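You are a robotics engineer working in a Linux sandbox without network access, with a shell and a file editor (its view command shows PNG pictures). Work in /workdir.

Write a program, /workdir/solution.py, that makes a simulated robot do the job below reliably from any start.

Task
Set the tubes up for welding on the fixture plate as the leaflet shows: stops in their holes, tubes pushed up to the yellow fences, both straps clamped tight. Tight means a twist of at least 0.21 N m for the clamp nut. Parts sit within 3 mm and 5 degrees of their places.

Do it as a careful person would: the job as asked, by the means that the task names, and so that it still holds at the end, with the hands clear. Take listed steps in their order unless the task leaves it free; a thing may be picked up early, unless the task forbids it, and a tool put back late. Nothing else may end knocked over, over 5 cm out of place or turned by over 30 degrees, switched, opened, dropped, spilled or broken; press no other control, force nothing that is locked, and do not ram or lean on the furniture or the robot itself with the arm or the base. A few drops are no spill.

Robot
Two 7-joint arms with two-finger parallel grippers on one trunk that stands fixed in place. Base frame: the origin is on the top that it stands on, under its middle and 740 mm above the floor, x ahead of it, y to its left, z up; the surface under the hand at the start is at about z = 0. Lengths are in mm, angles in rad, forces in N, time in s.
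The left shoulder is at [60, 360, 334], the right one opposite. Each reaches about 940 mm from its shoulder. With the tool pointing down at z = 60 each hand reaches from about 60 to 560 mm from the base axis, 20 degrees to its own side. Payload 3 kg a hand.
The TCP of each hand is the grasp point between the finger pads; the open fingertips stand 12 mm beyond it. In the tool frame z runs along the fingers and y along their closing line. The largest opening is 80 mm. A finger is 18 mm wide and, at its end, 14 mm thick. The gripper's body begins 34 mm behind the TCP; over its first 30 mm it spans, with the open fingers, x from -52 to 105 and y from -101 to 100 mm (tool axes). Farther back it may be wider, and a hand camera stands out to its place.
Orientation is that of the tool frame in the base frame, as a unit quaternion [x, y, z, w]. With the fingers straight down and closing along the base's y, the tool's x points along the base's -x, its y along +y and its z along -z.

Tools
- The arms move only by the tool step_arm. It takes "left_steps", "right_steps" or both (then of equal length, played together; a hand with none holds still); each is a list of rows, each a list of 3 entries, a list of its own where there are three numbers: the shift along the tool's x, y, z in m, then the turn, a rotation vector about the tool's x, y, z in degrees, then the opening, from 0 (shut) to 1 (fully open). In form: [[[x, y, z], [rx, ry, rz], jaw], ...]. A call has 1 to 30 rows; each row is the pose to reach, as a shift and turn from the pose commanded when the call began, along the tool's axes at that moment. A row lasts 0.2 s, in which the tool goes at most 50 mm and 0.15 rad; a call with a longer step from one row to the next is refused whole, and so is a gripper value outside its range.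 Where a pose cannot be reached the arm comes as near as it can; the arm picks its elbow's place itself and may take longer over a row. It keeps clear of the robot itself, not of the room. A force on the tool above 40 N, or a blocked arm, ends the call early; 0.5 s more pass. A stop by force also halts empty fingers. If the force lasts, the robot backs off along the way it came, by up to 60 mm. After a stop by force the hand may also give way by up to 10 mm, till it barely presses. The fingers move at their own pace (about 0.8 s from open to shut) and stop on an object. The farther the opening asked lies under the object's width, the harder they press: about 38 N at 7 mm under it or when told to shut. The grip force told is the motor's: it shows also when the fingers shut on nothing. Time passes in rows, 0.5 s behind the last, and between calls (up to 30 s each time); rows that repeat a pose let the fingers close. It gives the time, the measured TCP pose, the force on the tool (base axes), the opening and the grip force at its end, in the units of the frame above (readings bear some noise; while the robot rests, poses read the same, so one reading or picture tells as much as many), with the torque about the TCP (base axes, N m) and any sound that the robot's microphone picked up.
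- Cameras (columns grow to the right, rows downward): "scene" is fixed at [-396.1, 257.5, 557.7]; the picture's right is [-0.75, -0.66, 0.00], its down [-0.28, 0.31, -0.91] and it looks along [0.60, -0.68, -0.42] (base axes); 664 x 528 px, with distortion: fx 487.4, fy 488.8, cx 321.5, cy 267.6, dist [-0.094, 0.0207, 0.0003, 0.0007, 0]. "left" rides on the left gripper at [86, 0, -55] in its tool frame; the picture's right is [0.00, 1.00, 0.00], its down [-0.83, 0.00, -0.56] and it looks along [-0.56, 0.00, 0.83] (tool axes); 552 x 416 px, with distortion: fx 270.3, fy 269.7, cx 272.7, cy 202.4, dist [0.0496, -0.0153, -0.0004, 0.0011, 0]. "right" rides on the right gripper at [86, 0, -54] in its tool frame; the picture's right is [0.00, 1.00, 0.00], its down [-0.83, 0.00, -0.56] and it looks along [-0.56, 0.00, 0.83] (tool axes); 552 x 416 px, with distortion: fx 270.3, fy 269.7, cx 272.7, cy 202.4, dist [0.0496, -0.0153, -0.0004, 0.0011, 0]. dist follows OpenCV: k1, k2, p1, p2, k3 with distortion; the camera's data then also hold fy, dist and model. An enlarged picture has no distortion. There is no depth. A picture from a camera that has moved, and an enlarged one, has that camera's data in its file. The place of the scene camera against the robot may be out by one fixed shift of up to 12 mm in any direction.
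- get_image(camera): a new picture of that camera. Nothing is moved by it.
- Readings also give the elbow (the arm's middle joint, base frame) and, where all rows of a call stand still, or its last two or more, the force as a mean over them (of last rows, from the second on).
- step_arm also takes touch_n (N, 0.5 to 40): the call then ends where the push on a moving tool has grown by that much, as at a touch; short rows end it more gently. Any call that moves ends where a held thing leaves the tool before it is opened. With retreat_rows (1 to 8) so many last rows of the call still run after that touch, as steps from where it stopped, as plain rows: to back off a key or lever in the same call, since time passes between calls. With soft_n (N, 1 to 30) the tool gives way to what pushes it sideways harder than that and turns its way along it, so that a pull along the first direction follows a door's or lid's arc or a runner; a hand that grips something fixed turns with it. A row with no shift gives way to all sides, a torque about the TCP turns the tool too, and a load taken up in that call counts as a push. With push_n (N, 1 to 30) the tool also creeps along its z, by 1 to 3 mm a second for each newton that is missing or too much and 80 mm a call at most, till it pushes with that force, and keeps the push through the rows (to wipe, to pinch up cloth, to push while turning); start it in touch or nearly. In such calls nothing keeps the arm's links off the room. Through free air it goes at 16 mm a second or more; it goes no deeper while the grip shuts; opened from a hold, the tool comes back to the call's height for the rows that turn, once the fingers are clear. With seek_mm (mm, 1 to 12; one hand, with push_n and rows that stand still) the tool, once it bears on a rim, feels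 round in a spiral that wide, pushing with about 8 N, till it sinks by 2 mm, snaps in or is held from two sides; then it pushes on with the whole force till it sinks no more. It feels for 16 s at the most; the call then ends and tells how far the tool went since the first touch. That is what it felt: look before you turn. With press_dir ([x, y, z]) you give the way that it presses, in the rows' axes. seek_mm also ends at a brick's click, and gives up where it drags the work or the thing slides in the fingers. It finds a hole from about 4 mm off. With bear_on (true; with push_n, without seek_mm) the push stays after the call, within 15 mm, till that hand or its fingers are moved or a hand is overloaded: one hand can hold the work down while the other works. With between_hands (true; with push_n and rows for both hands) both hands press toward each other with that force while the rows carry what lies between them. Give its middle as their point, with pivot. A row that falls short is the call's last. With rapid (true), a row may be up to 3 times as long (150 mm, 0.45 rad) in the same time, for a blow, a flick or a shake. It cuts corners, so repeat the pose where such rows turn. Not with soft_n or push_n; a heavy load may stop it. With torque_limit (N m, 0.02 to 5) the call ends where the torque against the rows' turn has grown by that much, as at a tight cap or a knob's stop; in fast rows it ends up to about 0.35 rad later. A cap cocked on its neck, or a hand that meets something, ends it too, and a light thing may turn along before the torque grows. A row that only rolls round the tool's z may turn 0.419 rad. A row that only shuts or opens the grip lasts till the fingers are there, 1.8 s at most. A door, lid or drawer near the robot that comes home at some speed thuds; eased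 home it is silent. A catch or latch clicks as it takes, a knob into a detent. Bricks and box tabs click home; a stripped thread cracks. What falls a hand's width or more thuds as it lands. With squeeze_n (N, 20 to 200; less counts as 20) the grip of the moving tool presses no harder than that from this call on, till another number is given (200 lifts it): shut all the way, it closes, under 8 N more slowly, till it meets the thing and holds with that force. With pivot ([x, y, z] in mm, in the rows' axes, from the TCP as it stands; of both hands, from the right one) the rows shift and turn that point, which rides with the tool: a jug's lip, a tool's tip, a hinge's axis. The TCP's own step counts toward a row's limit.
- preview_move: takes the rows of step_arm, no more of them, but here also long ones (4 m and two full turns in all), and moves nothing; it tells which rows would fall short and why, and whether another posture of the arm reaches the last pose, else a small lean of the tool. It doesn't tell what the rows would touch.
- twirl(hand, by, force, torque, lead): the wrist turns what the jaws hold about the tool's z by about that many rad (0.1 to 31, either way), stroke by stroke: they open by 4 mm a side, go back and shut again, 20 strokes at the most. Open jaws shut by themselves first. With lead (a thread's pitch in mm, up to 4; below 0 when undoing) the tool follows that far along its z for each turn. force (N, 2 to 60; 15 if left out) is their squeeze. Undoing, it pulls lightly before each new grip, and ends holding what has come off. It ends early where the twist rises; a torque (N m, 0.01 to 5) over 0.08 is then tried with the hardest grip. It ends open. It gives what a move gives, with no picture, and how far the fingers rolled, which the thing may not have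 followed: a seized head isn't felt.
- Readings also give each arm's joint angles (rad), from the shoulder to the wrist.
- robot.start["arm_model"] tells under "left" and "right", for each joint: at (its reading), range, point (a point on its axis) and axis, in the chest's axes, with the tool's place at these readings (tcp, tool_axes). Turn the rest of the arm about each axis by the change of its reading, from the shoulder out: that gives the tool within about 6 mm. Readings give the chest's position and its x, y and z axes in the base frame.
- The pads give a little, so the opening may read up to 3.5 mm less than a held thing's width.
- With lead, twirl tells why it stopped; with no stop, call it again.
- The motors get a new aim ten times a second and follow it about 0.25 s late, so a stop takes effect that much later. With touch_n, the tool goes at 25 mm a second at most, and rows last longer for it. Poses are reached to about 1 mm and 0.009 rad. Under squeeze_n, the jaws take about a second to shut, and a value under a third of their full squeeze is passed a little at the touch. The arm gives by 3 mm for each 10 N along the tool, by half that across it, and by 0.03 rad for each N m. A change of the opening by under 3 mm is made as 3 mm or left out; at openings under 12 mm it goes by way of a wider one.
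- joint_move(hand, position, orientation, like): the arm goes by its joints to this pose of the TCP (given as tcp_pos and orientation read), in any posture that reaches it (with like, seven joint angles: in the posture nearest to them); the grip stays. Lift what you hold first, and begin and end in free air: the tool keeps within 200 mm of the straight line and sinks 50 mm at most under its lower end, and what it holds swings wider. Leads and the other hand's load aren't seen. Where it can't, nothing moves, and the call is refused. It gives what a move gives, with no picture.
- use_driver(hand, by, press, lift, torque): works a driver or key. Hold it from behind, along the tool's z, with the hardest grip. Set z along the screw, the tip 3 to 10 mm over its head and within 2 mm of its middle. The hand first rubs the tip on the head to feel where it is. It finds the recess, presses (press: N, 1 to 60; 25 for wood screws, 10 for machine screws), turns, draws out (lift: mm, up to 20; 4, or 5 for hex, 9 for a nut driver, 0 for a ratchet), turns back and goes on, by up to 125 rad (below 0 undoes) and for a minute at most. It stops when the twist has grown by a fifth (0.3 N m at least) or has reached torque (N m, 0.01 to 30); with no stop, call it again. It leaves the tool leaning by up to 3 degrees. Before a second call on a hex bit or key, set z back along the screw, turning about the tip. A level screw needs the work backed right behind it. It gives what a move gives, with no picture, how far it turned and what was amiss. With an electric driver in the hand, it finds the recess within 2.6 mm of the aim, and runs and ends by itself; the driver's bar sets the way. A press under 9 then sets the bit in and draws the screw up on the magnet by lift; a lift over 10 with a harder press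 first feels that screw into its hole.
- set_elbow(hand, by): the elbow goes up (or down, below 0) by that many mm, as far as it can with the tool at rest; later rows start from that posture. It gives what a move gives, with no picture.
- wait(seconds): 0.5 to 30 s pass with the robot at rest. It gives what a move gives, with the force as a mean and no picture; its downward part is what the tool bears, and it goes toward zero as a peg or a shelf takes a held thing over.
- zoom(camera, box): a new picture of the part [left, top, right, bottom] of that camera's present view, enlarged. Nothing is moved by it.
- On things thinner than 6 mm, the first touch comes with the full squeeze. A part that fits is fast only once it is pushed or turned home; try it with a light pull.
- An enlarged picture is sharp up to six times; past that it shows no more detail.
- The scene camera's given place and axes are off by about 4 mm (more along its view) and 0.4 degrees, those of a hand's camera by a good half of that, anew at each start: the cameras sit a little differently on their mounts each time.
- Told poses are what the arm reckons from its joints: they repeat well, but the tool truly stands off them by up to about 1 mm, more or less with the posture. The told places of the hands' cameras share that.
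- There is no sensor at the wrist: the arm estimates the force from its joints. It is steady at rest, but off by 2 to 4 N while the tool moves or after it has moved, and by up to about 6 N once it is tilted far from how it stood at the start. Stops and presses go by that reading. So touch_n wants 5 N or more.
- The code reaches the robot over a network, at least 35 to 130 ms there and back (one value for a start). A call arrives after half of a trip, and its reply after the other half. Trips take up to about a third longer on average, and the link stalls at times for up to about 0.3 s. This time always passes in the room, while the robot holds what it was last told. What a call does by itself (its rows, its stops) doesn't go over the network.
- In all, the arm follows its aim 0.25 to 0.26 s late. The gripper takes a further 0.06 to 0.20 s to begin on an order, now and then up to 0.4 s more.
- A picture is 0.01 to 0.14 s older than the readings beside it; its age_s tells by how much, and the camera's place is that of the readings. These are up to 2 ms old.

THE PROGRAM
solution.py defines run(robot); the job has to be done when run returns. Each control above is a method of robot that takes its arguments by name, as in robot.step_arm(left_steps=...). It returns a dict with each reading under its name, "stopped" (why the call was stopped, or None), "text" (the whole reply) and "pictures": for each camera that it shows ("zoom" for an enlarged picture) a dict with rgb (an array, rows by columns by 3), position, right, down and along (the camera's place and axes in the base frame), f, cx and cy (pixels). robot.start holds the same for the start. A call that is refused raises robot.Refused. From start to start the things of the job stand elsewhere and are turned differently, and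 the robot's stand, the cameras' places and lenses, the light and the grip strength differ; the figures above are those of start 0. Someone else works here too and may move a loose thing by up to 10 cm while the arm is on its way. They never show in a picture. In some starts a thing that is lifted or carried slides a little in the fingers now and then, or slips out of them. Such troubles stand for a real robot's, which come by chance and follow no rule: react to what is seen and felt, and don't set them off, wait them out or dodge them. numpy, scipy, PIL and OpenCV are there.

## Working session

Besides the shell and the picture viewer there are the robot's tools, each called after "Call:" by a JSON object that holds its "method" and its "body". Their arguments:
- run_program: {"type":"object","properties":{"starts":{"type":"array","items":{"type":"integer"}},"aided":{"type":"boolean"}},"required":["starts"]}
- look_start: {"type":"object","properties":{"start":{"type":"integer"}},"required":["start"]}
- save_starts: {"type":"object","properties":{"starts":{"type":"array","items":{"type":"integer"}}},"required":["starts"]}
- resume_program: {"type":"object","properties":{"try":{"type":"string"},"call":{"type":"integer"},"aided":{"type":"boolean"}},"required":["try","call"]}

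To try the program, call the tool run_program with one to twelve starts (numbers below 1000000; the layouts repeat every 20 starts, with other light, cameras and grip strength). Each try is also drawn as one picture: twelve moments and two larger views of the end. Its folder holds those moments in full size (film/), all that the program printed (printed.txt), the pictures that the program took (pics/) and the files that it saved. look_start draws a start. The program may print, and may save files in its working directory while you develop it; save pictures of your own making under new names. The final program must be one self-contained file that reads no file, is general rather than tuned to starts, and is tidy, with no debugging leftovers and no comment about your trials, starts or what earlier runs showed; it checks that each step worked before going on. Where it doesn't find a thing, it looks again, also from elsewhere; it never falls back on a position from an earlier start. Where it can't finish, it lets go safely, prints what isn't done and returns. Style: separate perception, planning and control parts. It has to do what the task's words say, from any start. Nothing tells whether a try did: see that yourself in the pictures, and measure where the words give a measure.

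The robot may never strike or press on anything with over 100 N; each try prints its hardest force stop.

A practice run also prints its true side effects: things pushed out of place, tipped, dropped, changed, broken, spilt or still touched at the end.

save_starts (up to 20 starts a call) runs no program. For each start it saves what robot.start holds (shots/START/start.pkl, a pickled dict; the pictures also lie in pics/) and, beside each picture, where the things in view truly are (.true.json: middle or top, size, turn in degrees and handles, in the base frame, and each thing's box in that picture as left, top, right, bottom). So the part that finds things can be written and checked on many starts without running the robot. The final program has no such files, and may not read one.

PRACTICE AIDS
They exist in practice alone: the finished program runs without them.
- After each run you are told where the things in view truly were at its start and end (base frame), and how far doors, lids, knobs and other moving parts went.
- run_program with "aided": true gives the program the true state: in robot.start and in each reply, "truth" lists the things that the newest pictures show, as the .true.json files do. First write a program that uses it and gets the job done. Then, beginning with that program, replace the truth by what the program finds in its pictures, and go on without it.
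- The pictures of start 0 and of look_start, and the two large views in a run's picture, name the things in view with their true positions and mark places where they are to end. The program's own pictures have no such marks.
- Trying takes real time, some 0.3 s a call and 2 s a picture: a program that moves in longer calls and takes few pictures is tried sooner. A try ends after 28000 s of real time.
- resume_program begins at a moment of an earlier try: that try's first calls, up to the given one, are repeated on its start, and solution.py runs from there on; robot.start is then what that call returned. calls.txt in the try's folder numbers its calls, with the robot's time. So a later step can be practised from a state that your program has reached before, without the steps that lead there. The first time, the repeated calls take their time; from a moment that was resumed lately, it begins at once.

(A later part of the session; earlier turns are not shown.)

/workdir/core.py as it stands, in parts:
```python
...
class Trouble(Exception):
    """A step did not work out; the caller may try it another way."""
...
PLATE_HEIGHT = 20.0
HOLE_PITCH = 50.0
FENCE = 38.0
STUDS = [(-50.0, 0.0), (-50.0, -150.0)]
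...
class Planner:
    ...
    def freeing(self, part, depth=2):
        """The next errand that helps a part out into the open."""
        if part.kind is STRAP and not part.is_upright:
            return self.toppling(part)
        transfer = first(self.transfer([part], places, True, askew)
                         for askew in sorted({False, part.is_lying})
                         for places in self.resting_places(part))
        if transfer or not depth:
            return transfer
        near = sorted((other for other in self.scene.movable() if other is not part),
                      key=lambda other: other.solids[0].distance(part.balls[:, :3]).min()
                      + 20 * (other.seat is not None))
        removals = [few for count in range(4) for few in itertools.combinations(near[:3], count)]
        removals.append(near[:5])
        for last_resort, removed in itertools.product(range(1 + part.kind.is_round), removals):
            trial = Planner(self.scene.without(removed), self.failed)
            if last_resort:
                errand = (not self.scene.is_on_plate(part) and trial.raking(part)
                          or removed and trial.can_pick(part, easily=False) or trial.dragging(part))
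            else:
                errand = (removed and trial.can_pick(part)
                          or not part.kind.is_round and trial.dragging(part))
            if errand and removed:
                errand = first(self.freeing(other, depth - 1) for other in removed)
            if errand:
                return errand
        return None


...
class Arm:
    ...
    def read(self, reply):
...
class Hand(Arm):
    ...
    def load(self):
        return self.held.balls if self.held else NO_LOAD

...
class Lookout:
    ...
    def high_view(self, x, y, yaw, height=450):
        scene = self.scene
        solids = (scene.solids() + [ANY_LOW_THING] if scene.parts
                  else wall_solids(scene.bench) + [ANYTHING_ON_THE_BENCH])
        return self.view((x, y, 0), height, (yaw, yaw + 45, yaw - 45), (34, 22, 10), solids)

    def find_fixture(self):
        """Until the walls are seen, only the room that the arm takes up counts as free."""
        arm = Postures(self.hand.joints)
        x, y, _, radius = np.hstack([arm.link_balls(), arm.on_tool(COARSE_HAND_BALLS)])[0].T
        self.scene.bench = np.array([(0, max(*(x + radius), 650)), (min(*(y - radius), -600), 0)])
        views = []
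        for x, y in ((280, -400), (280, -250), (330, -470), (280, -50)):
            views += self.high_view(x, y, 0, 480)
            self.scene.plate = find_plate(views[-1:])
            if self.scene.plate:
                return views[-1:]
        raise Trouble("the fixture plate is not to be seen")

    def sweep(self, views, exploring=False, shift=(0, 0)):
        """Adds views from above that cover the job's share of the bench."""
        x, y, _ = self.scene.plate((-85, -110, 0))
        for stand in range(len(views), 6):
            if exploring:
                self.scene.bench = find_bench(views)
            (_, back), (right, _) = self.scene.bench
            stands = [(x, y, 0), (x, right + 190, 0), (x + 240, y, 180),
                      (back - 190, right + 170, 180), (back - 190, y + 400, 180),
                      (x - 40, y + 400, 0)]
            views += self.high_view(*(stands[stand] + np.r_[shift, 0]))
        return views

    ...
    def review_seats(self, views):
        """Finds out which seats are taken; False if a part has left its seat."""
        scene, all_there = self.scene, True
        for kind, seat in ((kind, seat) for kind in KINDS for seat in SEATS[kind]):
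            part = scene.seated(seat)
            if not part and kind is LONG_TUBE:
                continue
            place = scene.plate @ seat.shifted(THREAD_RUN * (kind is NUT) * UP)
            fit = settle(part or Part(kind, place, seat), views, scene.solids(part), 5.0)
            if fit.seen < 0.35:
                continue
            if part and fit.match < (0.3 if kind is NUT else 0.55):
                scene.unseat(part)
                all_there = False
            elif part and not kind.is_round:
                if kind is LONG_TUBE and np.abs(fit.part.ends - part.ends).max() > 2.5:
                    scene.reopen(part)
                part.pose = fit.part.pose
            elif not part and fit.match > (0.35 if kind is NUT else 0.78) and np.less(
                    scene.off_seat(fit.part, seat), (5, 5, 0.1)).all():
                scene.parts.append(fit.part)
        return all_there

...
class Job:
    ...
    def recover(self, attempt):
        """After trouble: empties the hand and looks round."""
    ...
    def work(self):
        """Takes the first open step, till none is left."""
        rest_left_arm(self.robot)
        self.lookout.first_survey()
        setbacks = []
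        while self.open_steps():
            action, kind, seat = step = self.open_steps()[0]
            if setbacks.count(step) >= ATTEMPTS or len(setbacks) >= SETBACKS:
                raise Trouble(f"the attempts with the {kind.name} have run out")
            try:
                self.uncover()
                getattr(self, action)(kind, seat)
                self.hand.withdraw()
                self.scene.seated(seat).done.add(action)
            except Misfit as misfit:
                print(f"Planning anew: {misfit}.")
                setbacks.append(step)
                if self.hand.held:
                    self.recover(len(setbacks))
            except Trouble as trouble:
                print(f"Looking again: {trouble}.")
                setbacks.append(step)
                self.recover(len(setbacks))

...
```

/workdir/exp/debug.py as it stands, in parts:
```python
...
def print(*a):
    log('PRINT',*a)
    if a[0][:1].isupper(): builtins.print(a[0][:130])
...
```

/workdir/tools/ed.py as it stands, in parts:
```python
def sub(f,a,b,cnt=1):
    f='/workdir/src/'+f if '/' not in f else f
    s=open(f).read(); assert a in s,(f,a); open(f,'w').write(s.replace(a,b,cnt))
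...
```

```bash
cd /workdir; export OMP_NUM_THREADS=1; python3 - <<'EOF'
import glob,pickle
print([int(pickle.load(open(sorted(glob.glob(d+'/v*.pkl'))[-1],'rb'))['tool_p'][2]) for d in sorted(glob.glob('runs/06[12]_*'))])
EOF
cat > /tmp/e2.py <<'EOF'
exec(open('tools/ed.py').read())
sub('src/70_lookout.py','''        """Finds out which seats are taken; False if a part has left its seat."""
''','''        """Finds out which seats are taken; False if a part has left its seat."""
        if not views:
            raise Trouble("the camera cannot be brought over the fixture")
''')
sub('src/70_lookout.py','''    def find_fixture(self):
''','''    def stand_back(self):
        """Takes the hand well clear of the fixture."""
        self.high_view(*self.scene.plate(PLATE_MIDDLE)[:2], 0)

    def find_fixture(self):
''')
sub('src/70_lookout.py','''self.scene.plate((-85, -110, 0))''','''self.scene.plate(PLATE_MIDDLE)''')
sub('src/20_things.py','''HOLE_PITCH = 50.0
''','''PLATE_MIDDLE = (-85.0, -110.0, 0.0)
HOLE_PITCH = 50.0
''')
sub('src/80_job.py','''                setbacks.append(step)
                self.recover(len(setbacks))

    def run(self):''','''                setbacks.append(step)
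                self.recover(len(setbacks))
        self.lookout.stand_back()

    def run(self):''')
s=open('src/50_handling.py').read().replace('trial = Planner','freed = Planner').replace('trial.','freed.'); open('src/50_handling.py','w').write(s)
EOF
python3 /tmp/e2.py; ./build.sh; python3 tools/lint.py; grep -n "^        self.lookout.stand_back" -B4 -A3 solution.py; grep -c trial solution.py; timeout 500 python3 tools/mock.py 9 | tail -3 | cut -c1-200; ./build.sh; cmp solution.py core.py && echo plain
```

```text
[186, 186, 186, 186, 186, 186, 186, 186, 186, 186, 187, 186, 185, 186, 186, 186, 186, 185, 186, 186, 186, 186, 185, 186]
0 long lines; max 0
3303-            except Trouble as trouble:
3304-                print(f"Looking again: {trouble}.")
3305-                setbacks.append(step)
3306-                self.recover(len(setbacks))
3307:        self.lookout.stand_back()
3308-
3309-    def run(self):
3310-        try:
0
9 OK 22s shove o66 (287,-464,39 y0 p0) c1.6
plain
```

Call:
{"method": "run_program", "body": {"starts": [400,401,402,403,404,405,406,407,408,409]}}

```text
start 400: the program ran to its end; ended at 1421 s after 714 calls; force stops 0; side effects: none; picture: runs/063_start400/film.png
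truly, at the start (base frame, mm): long tube middle [454.0, -92.0, 13.0], turned 9.0 degrees; long tube middle [318.0, -186.0, 13.0], turned 1.0 degrees; short tube middle [191.0, -261.0, 13.0], turned -8.0 degrees; short tube middle [404.0, -257.0, 13.0], turned -177.0 degrees; short tube middle [515.0, -806.0, 13.0], turned 179.0 degrees; round stop middle [87.0, -527.0, 17.0], turned -150.0 degrees; round stop middle [168.0, -803.0, 17.0], turned -122.0 degrees; round stop middle [37.0, -731.0, 17.0], turned -91.0 degrees; round stop middle [163.0, -556.0, 17.0], turned -136.0 degrees; round stop middle [93.0, -780.0, 17.0], turned 41.0 degrees; round stop middle [68.0, -592.0, 17.0], turned -51.0 degrees; clamp strap middle [458.0, -704.0, 6.0], turned -85.0 degrees; clamp strap middle [415.0, -752.0, 6.0], turned -92.0 degrees; clamp nut middle [491.0, -436.0, 6.0], turned -119.0 degrees; clamp nut middle [472.0, -543.0, 6.0], turned 152.0 degrees; rubber glide middle [486.0, -6.0, 6.0], turned -90.0 degrees
truly, at the end (base frame, mm): long tube middle [390.0, -465.0, 33.0], turned -90.0 degrees; long tube middle [241.0, -465.0, 33.0], turned 90.0 degrees; short tube middle [316.0, -440.0, 33.0], turned 0.0 degrees; short tube middle [316.0, -341.0, 33.0], turned -180.0 degrees; short tube middle [316.0, -589.0, 33.0], turned 0.0 degrees; round stop middle [315.0, -615.0, 26.0], turned -75.0 degrees; round stop middle [315.0, -415.0, 26.0], turned 29.0 degrees; round stop middle [215.0, -365.0, 26.0], turned 43.0 degrees; round stop middle [315.0, -565.0, 26.0], turned 79.0 degrees; round stop middle [215.0, -565.0, 26.0], turned 41.0 degrees; round stop middle [315.0, -465.0, 26.0], turned 99.0 degrees; clamp strap middle [315.0, -365.0, 51.0], turned -90.0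 degrees; clamp strap middle [315.0, -515.0, 51.0], turned 90.0 degrees; clamp nut middle [315.0, -365.0, 63.0], turned 104.0 degrees; clamp nut middle [315.0, -515.0, 63.0], turned 92.0 degrees; upturned stool frame middle [335.0, 315.0, 60.0], turned -90.0 degrees
Looking again: the short tube at (585, -767) is no longer there.
The tubes are set up and both straps are clamped.

start 401: the program ran to its end; ended at 1729 s after 913 calls; force stops 0; side effects: none; picture: runs/063_start401/film.png
truly, at the start (base frame, mm): long tube middle [525.0, -3.0, 13.0], turned -178.0 degrees; long tube middle [365.0, -60.0, 13.0], turned 0.0 degrees; short tube middle [184.0, -111.0, 13.0], turned -179.0 degrees; short tube middle [371.0, -148.0, 13.0], turned -24.0 degrees; short tube middle [398.0, -722.0, 13.0], turned -36.0 degrees; round stop middle [381.0, -640.0, 17.0], turned 90.0 degrees; round stop middle [291.0, -769.0, 17.0], turned 176.0 degrees; round stop middle [475.0, -364.0, 17.0], turned 6.0 degrees; round stop middle [340.0, -574.0, 12.0], turned 2.0 degrees; clamp strap middle [425.0, -601.0, 6.0], turned -89.0 degrees; clamp strap middle [502.0, -648.0, 6.0], turned -89.0 degrees; clamp nut middle [464.0, -277.0, 6.0], turned -140.0 degrees; clamp nut middle [471.0, -506.0, 6.0], turned 43.0 degrees; rubber glide middle [486.0, 94.0, 6.0], turned -90.0 degrees; welding leaflet middle [632.0, -348.0, 133.0], turned -89.0 degrees; rubber glide middle [486.0, 166.0, 6.0], turned -90.0 degrees
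truly, at the end (base frame, mm): long tube middle [241.0, -365.0, 33.0], turned -90.0 degrees; long tube middle [390.0, -366.0, 33.0], turned -90.0 degrees; short tube middle [316.0, -339.0, 33.0], turned -180.0 degrees; short tube middle [316.0, -240.0, 33.0], turned 180.0 degrees; short tube middle [316.0, -490.0, 33.0], turned 180.0 degrees; round stop middle [215.0, -465.0, 26.0], turned 0.0 degrees; round stop middle [315.0, -465.0, 26.0], turned -91.0 degrees; round stop middle [315.0, -365.0, 26.0], turned -19.0 degrees; round stop middle [215.0, -265.0, 26.0], turned -115.0 degrees; round stop middle [315.0, -515.0, 26.0], turned -119.0 degrees; round stop middle [315.0, -315.0, 26.0], turned 73.0 degrees; clamp strap middle [315.0, -265.0, 51.0], turned -90.0 degrees; clamp strap middle [316.0, -414.0, 51.0], turned -90.0 degrees; clamp nut middle [315.0, -265.0, 63.0], turned 123.0 degrees; clamp nut middle [315.0, -415.0, 63.0], turned 30.0 degrees; upturned stool frame middle [335.0, 415.0, 60.0], turned -90.0 degrees
Looking again: the stop is not in the fingers.
Planning anew: there is no free path for the arm.
The tubes are set up and both straps are clamped.

start 402: the program ran to its end; ended at 1472 s after 777 calls; force stops 0; side effects: none; picture: runs/063_start402/film.png
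truly, at the start (base frame, mm): long tube middle [398.0, 6.0, 13.0], turned -172.0 degrees; long tube middle [372.0, -67.0, 13.0], turned -1.0 degrees; short tube middle [381.0, -138.0, 13.0], turned 23.0 degrees; short tube middle [474.0, -362.0, 13.0], turned 75.0 degrees; round stop middle [347.0, -645.0, 17.0], turned -121.0 degrees; round stop middle [421.0, -598.0, 17.0], turned -136.0 degrees; round stop middle [341.0, -706.0, 17.0], turned -163.0 degrees; round stop middle [368.0, -578.0, 17.0], turned 43.0 degrees; round stop middle [164.0, -726.0, 17.0], turned 57.0 degrees; clamp strap middle [414.0, -768.0, 6.0], turned -90.0 degrees; clamp strap middle [571.0, -646.0, 6.0], turned -93.0 degrees; clamp nut middle [469.0, -586.0, 6.0], turned -179.0 degrees; clamp nut middle [487.0, -503.0, 6.0], turned -128.0 degrees; rubber glide middle [486.0, 94.0, 6.0], turned -90.0 degrees; rubber glide middle [414.0, 94.0, 6.0], turned -90.0 degrees; rubber glide middle [486.0, 166.0, 6.0], turned -90.0 degrees
truly, at the end (base frame, mm): long tube middle [241.0, -365.0, 33.0], turned -90.0 degrees; long tube middle [390.0, -366.0, 33.0], turned -90.0 degrees; short tube middle [316.0, -240.0, 33.0], turned 0.0 degrees; short tube middle [316.0, -490.0, 33.0], turned 180.0 degrees; short tube middle [316.0, -340.0, 33.0], turned 0.0 degrees; round stop middle [215.0, -465.0, 26.0], turned 150.0 degrees; round stop middle [315.0, -315.0, 26.0], turned -106.0 degrees; round stop middle [315.0, -465.0, 26.0], turned -49.0 degrees; round stop middle [215.0, -265.0, 26.0], turned -133.0 degrees; round stop middle [315.0, -365.0, 26.0], turned -168.0 degrees; round stop middle [315.0, -515.0, 26.0], turned 28.0 degrees; clamp strap middle [315.0, -415.0, 51.0],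 turned -90.0 degrees; clamp strap middle [316.0, -264.0, 51.0], turned 90.0 degrees; clamp nut middle [315.0, -415.0, 63.0], turned 30.0 degrees; clamp nut middle [315.0, -265.0, 63.0], turned 164.0 degrees; upturned stool frame middle [335.0, 415.0, 60.0], turned -90.0 degrees
Looking again: the stop is not in the fingers.
The tubes are set up and both straps are clamped.

start 403: the program ran to its end; ended at 2090 s after 1053 calls; force stops 0; side effects: none; picture: runs/063_start403/film.png
truly, at the start (base frame, mm): long tube middle [443.0, 79.0, 13.0], turned -2.0 degrees; long tube middle [472.0, -50.0, 13.0], turned -7.0 degrees; short tube middle [158.0, -92.0, 13.0], turned -14.0 degrees; short tube middle [493.0, -260.0, 13.0], turned 69.0 degrees; short tube middle [370.0, -725.0, 13.0], turned -176.0 degrees; round stop middle [99.0, -710.0, 17.0], turned -94.0 degrees; round stop middle [169.0, -373.0, 17.0], turned 69.0 degrees; round stop middle [450.0, -452.0, 17.0], turned 46.0 degrees; clamp strap middle [439.0, -554.0, 6.0], turned -91.0 degrees; clamp strap middle [411.0, -603.0, 6.0], turned -89.0 degrees; clamp nut middle [490.0, -681.0, 6.0], turned 6.0 degrees; clamp nut middle [506.0, -503.0, 6.0], turned 158.0 degrees; welding leaflet middle [645.0, -382.0, 133.0], turned -89.0 degrees; rubber glide middle [486.0, 144.0, 6.0], turned -90.0 degrees; rubber glide middle [414.0, 144.0, 6.0], turned -90.0 degrees; knurled foot middle [331.0, 144.0, 24.0], turned -90.0 degrees
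truly, at the end (base frame, mm): long tube middle [241.0, -315.0, 33.0], turned 90.0 degrees; long tube middle [390.0, -315.0, 33.0], turned 90.0 degrees; short tube middle [316.0, -190.0, 33.0], turned 180.0 degrees; short tube middle [316.0, -289.0, 33.0], turned -180.0 degrees; short tube middle [316.0, -440.0, 33.0], turned -180.0 degrees; round stop middle [215.0, -215.0, 26.0], turned -103.0 degrees; round stop middle [315.0, -315.0, 26.0], turned 86.0 degrees; round stop middle [315.0, -265.0, 26.0], turned -104.0 degrees; round stop middle [215.0, -415.0, 26.0], turned 19.0 degrees; round stop middle [315.0, -415.0, 26.0], turned 76.0 degrees; round stop middle [315.0, -465.0, 26.0], turned 122.0 degrees; clamp strap middle [315.0, -216.0, 51.0], turned -90.0 degrees; clamp strap middle [315.0, -365.0, 51.0], turned -90.0 degrees; clamp nut middle [315.0, -365.0, 63.0], turned 159.0 degrees; clamp nut middle [315.0, -215.0, 63.0], turned -158.0 degrees; welding leaflet middle [645.0, -382.0, 133.0], turned -89.0 degrees
Looking again: the long tube is not in the fingers.
Looking again: the long tube is not in the fingers.
Looking again: the short tube is not in the fingers.
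The tubes are set up and both straps are clamped.

start 404: the program ran to its end; ended at 1338 s after 681 calls; force stops 0; side effects: none; picture: runs/063_start404/film.png
truly, at the start (base frame, mm): long tube middle [341.0, -199.0, 13.0], turned -5.0 degrees; long tube middle [365.0, -260.0, 13.0], turned 0.0 degrees; short tube middle [297.0, -352.0, 13.0], turned 8.0 degrees; short tube middle [484.0, -421.0, 13.0], turned -94.0 degrees; short tube middle [478.0, -823.0, 13.0], turned 9.0 degrees; round stop middle [165.0, -470.0, 17.0], turned 124.0 degrees; round stop middle [442.0, -677.0, 17.0], turned -75.0 degrees; round stop middle [583.0, -907.0, 17.0], turned 21.0 degrees; round stop middle [100.0, -530.0, 17.0], turned 119.0 degrees; round stop middle [96.0, -789.0, 17.0], turned -29.0 degrees; round stop middle [418.0, -982.0, 17.0], turned 156.0 degrees; clamp strap middle [266.0, -755.0, 6.0], turned -90.0 degrees; clamp strap middle [93.0, -656.0, 6.0], turned 12.0 degrees; clamp nut middle [448.0, -323.0, 6.0], turned -10.0 degrees; clamp nut middle [490.0, -581.0, 6.0], turned 43.0 degrees; rubber glide middle [486.0, -106.0, 6.0], turned -90.0 degrees
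truly, at the end (base frame, mm): long tube middle [241.0, -565.0, 33.0], turned -90.0 degrees; long tube middle [390.0, -565.0, 33.0], turned -90.0 degrees; short tube middle [316.0, -440.0, 33.0], turned -180.0 degrees; short tube middle [316.0, -689.0, 33.0], turned 180.0 degrees; short tube middle [316.0, -539.0, 33.0], turned -180.0 degrees; round stop middle [315.0, -565.0, 26.0], turned 19.0 degrees; round stop middle [215.0, -665.0, 26.0], turned -75.0 degrees; round stop middle [315.0, -665.0, 26.0], turned 126.0 degrees; round stop middle [315.0, -515.0, 26.0], turned -120.0 degrees; round stop middle [215.0, -465.0, 26.0], turned 107.0 degrees; round stop middle [315.0, -715.0, 26.0], turned -83.0 degrees; clamp strap middle [315.0, -615.0, 51.0], turned -90.0 degrees; clamp strap middle [316.0, -464.0, 51.0], turned 90.0 degrees; clamp nut middle [315.0, -465.0, 63.0], turned -10.0 degrees; clamp nut middle [315.0, -615.0, 63.0], turned -18.0 degrees; welding leaflet middle [636.0, -559.0, 133.0], turned -87.0 degrees
The tubes are set up and both straps are clamped.

start 405: the program ran to its end; ended at 1547 s after 805 calls; force stops 0; side effects: none; picture: runs/063_start405/film.png
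truly, at the start (base frame, mm): long tube middle [383.0, 13.0, 13.0], turned -10.0 degrees; long tube middle [358.0, -63.0, 13.0], turned -1.0 degrees; short tube middle [238.0, -151.0, 13.0], turned -134.0 degrees; short tube middle [475.0, -175.0, 13.0], turned 97.0 degrees; short tube middle [485.0, -751.0, 13.0], turned -12.0 degrees; round stop middle [419.0, -557.0, 17.0], turned 118.0 degrees; round stop middle [388.0, -687.0, 17.0], turned -84.0 degrees; round stop middle [364.0, -755.0, 17.0], turned -86.0 degrees; round stop middle [502.0, -364.0, 17.0], turned 5.0 degrees; round stop middle [144.0, -495.0, 17.0], turned -89.0 degrees; clamp strap middle [423.0, -602.0, 6.0], turned -91.0 degrees; clamp strap middle [417.0, -647.0, 6.0], turned -90.0 degrees; clamp nut middle [479.0, -534.0, 6.0], turned 158.0 degrees; clamp nut middle [488.0, -287.0, 6.0], turned 33.0 degrees; welding leaflet middle [639.0, -357.0, 133.0], turned -92.0 degrees; rubber glide middle [486.0, 94.0, 6.0], turned -90.0 degrees
truly, at the end (base frame, mm): long tube middle [241.0, -365.0, 33.0], turned 90.0 degrees; long tube middle [390.0, -366.0, 33.0], turned 90.0 degrees; short tube middle [316.0, -339.0, 33.0], turned 0.0 degrees; short tube middle [316.0, -240.0, 33.0], turned 0.0 degrees; short tube middle [316.0, -490.0, 33.0], turned 0.0 degrees; round stop middle [215.0, -265.0, 26.0], turned -107.0 degrees; round stop middle [315.0, -365.0, 26.0], turned -100.0 degrees; round stop middle [315.0, -515.0, 26.0], turned 49.0 degrees; round stop middle [215.0, -465.0, 26.0], turned -145.0 degrees; round stop middle [315.0, -315.0, 26.0], turned 35.0 degrees; round stop middle [315.0, -465.0, 26.0], turned -149.0 degrees; clamp strap middle [314.0, -415.0, 51.0], turned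 -90.0 degrees; clamp strap middle [315.0, -265.0, 51.0], turned -90.0 degrees; clamp nut middle [315.0, -415.0, 63.0], turned 177.0 degrees; clamp nut middle [315.0, -265.0, 63.0], turned -78.0 degrees; welding leaflet middle [639.0, -357.0, 133.0], turned -92.0 degrees
Looking again: the short tube is not in the fingers.
The tubes are set up and both straps are clamped.

start 406: the program ran to its end; ended at 1328 s after 690 calls; force stops 0; side effects: none; picture: runs/063_start406/film.png
truly, at the start (base frame, mm): long tube middle [308.0, -92.0, 13.0], turned -5.0 degrees; long tube middle [277.0, -167.0, 13.0], turned -176.0 degrees; short tube middle [343.0, -259.0, 13.0], turned 145.0 degrees; short tube middle [477.0, -391.0, 13.0], turned 56.0 degrees; short tube middle [110.0, -775.0, 13.0], turned 142.0 degrees; round stop middle [560.0, -742.0, 17.0], turned 32.0 degrees; round stop middle [335.0, -711.0, 17.0], turned 22.0 degrees; round stop middle [221.0, -881.0, 17.0], turned -41.0 degrees; round stop middle [499.0, -692.0, 17.0], turned -125.0 degrees; round stop middle [398.0, -711.0, 17.0], turned -71.0 degrees; round stop middle [151.0, -484.0, 17.0], turned -16.0 degrees; clamp strap middle [445.0, -634.0, 6.0], turned -1.0 degrees; clamp strap middle [438.0, -824.0, 6.0], turned -71.0 degrees; clamp nut middle [495.0, -494.0, 6.0], turned 4.0 degrees; clamp nut middle [508.0, -628.0, 6.0], turned 115.0 degrees; stop block middle [260.0, -765.0, 9.0], turned -90.0 degrees
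truly, at the end (base frame, mm): long tube middle [390.0, -465.0, 33.0], turned -90.0 degrees; long tube middle [241.0, -465.0, 33.0], turned 90.0 degrees; short tube middle [316.0, -440.0, 33.0], turned 0.0 degrees; short tube middle [316.0, -590.0, 33.0], turned 180.0 degrees; short tube middle [316.0, -340.0, 33.0], turned 0.0 degrees; round stop middle [315.0, -565.0, 26.0], turned -44.0 degrees; round stop middle [215.0, -565.0, 26.0], turned 23.0 degrees; round stop middle [315.0, -615.0, 26.0], turned 78.0 degrees; round stop middle [315.0, -465.0, 26.0], turned 39.0 degrees; round stop middle [315.0, -415.0, 26.0], turned -41.0 degrees; round stop middle [215.0, -365.0, 26.0], turned -52.0 degrees; clamp strap middle [316.0, -365.0, 51.0], turned 90.0 degrees; clamp strap middle [315.0, -515.0, 51.0], turned 90.0 degrees; clamp nut middle [315.0, -365.0, 63.0], turned -134.0 degrees; clamp nut middle [315.0, -515.0, 63.0], turned 67.0 degrees; upturned stool frame middle [335.0, 315.0, 60.0], turned -90.0 degrees
Looking again: the strap at (445, -634) is no longer there.
The tubes are set up and both straps are clamped.

start 407: the program ran to its end; ended at 1453 s after 763 calls; force stops 0; side effects: none; picture: runs/063_start407/film.png
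truly, at the start (base frame, mm): long tube middle [503.0, -107.0, 13.0], turned 5.0 degrees; long tube middle [512.0, -182.0, 13.0], turned -2.0 degrees; short tube middle [207.0, -166.0, 13.0], turned 67.0 degrees; short tube middle [331.0, -258.0, 13.0], turned 3.0 degrees; short tube middle [405.0, -820.0, 13.0], turned 0.0 degrees; round stop middle [173.0, -469.0, 17.0], turned -62.0 degrees; round stop middle [145.0, -665.0, 17.0], turned -79.0 degrees; round stop middle [398.0, -868.0, 17.0], turned -49.0 degrees; round stop middle [127.0, -572.0, 17.0], turned -104.0 degrees; round stop middle [349.0, -754.0, 17.0], turned -69.0 degrees; round stop middle [67.0, -673.0, 17.0], turned -101.0 degrees; clamp strap middle [418.0, -665.0, 6.0], turned -86.0 degrees; clamp strap middle [520.0, -758.0, 6.0], turned -85.0 degrees; clamp nut middle [475.0, -535.0, 6.0], turned -29.0 degrees; clamp nut middle [479.0, -461.0, 6.0], turned 23.0 degrees; rubber glide middle [486.0, -6.0, 6.0], turned -90.0 degrees
truly, at the end (base frame, mm): long tube middle [390.0, -465.0, 33.0], turned 90.0 degrees; long tube middle [241.0, -465.0, 33.0], turned 90.0 degrees; short tube middle [316.0, -340.0, 33.0], turned 0.0 degrees; short tube middle [316.0, -439.0, 33.0], turned 0.0 degrees; short tube middle [316.0, -590.0, 33.0], turned 180.0 degrees; round stop middle [315.0, -565.0, 26.0], turned -2.0 degrees; round stop middle [315.0, -415.0, 26.0], turned -66.0 degrees; round stop middle [315.0, -615.0, 26.0], turned 102.0 degrees; round stop middle [315.0, -465.0, 26.0], turned -45.0 degrees; round stop middle [215.0, -565.0, 26.0], turned -69.0 degrees; round stop middle [215.0, -365.0, 26.0], turned 3.0 degrees; clamp strap middle [315.0, -515.0, 51.0], turned 90.0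 degrees; clamp strap middle [314.0, -365.0, 51.0], turned -90.0 degrees; clamp nut middle [315.0, -515.0, 63.0], turned -97.0 degrees; clamp nut middle [315.0, -365.0, 63.0], turned 72.0 degrees; upturned stool frame middle [335.0, 315.0, 60.0], turned -90.0 degrees
Looking again: the long tube is not in the fingers.
The tubes are set up and both straps are clamped.

start 408: the program ran to its end; ended at 1421 s after 727 calls; force stops 0; side effects: none; picture: runs/063_start408/film.png
truly, at the start (base frame, mm): long tube middle [274.0, -77.0, 13.0], turned -4.0 degrees; long tube middle [424.0, -150.0, 13.0], turned -1.0 degrees; short tube middle [203.0, -201.0, 13.0], turned -8.0 degrees; short tube middle [476.0, -257.0, 13.0], turned -90.0 degrees; short tube middle [517.0, -815.0, 13.0], turned 176.0 degrees; round stop middle [437.0, -503.0, 17.0], turned -78.0 degrees; round stop middle [468.0, -653.0, 17.0], turned 28.0 degrees; round stop middle [125.0, -576.0, 17.0], turned -82.0 degrees; round stop middle [112.0, -798.0, 17.0], turned -98.0 degrees; round stop middle [96.0, -621.0, 17.0], turned -3.0 degrees; round stop middle [159.0, -690.0, 17.0], turned 73.0 degrees; clamp strap middle [472.0, -713.0, 6.0], turned -87.0 degrees; clamp strap middle [412.0, -763.0, 6.0], turned -92.0 degrees; clamp nut middle [310.0, -255.0, 6.0], turned -17.0 degrees; clamp nut middle [450.0, -563.0, 6.0], turned -80.0 degrees; rubber glide middle [486.0, -6.0, 6.0], turned -90.0 degrees
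truly, at the end (base frame, mm): long tube middle [390.0, -466.0, 33.0], turned -90.0 degrees; long tube middle [241.0, -465.0, 33.0], turned -90.0 degrees; short tube middle [316.0, -340.0, 33.0], turned 0.0 degrees; short tube middle [316.0, -440.0, 33.0], turned 180.0 degrees; short tube middle [316.0, -590.0, 33.0], turned 0.0 degrees; round stop middle [315.0, -615.0, 26.0], turned -49.0 degrees; round stop middle [315.0, -465.0, 26.0], turned 43.0 degrees; round stop middle [315.0, -565.0, 26.0], turned -67.0 degrees; round stop middle [215.0, -565.0, 26.0], turned 23.0 degrees; round stop middle [315.0, -415.0, 26.0], turned 27.0 degrees; round stop middle [215.0, -365.0, 26.0], turned -153.0 degrees; clamp strap middle [315.0, -515.0, 51.0], turned 90.0 degrees; clamp strap middle [314.0, -365.0, 51.0], turned -90.0 degrees; clamp nut middle [315.0, -515.0, 63.0], turned -118.0 degrees; clamp nut middle [315.0, -365.0, 63.0], turned 164.0 degrees; upturned stool frame middle [335.0, 315.0, 60.0], turned -90.0 degrees
The tubes are set up and both straps are clamped.

start 409: the program ran to its end; ended at 1276 s after 675 calls; force stops 1, the hardest at 40 N; side effects: none; picture: runs/063_start409/film.png
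truly, at the start (base frame, mm): long tube middle [557.0, -107.0, 13.0], turned 180.0 degrees; long tube middle [370.0, -154.0, 13.0], turned -1.0 degrees; short tube middle [247.0, -250.0, 13.0], turned -36.0 degrees; short tube middle [468.0, -286.0, 13.0], turned 89.0 degrees; short tube middle [68.0, -589.0, 13.0], turned -111.0 degrees; round stop middle [165.0, -483.0, 17.0], turned 49.0 degrees; round stop middle [81.0, -729.0, 17.0], turned 127.0 degrees; round stop middle [23.0, -763.0, 17.0], turned -98.0 degrees; round stop middle [106.0, -461.0, 17.0], turned -175.0 degrees; round stop middle [448.0, -754.0, 17.0], turned -128.0 degrees; round stop middle [206.0, -658.0, 17.0], turned 21.0 degrees; clamp strap middle [558.0, -759.0, 6.0], turned -46.0 degrees; clamp strap middle [439.0, -654.0, 6.0], turned -88.0 degrees; clamp nut middle [363.0, -771.0, 6.0], turned -110.0 degrees; clamp nut middle [497.0, -608.0, 6.0], turned 85.0 degrees; rubber glide middle [486.0, -6.0, 6.0], turned -90.0 degrees
truly, at the end (base frame, mm): long tube middle [241.0, -465.0, 33.0], turned -90.0 degrees; long tube middle [390.0, -465.0, 33.0], turned 90.0 degrees; short tube middle [316.0, -589.0, 33.0], turned 0.0 degrees; short tube middle [316.0, -340.0, 33.0], turned 180.0 degrees; short tube middle [316.0, -440.0, 33.0], turned 0.0 degrees; round stop middle [315.0, -565.0, 26.0], turned -85.0 degrees; round stop middle [215.0, -365.0, 26.0], turned -98.0 degrees; round stop middle [215.0, -565.0, 26.0], turned -98.0 degrees; round stop middle [315.0, -615.0, 26.0], turned 124.0 degrees; round stop middle [315.0, -415.0, 26.0], turned 142.0 degrees; round stop middle [315.0, -465.0, 26.0], turned -39.0 degrees; clamp strap middle [315.0, -365.0, 51.0], turned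 90.0 degrees; clamp strap middle [314.0, -515.0, 51.0], turned 90.0 degrees; clamp nut middle [315.0, -515.0, 63.0], turned -112.0 degrees; clamp nut middle [315.0, -365.0, 63.0], turned -69.0 degrees; upturned stool frame middle [335.0, 315.0, 60.0], turned -90.0 degrees
The tubes are set up and both straps are clamped.
```

```bash
cd /workdir; cp solution.py /tmp/final_063.py
```

```text
(no output)
```

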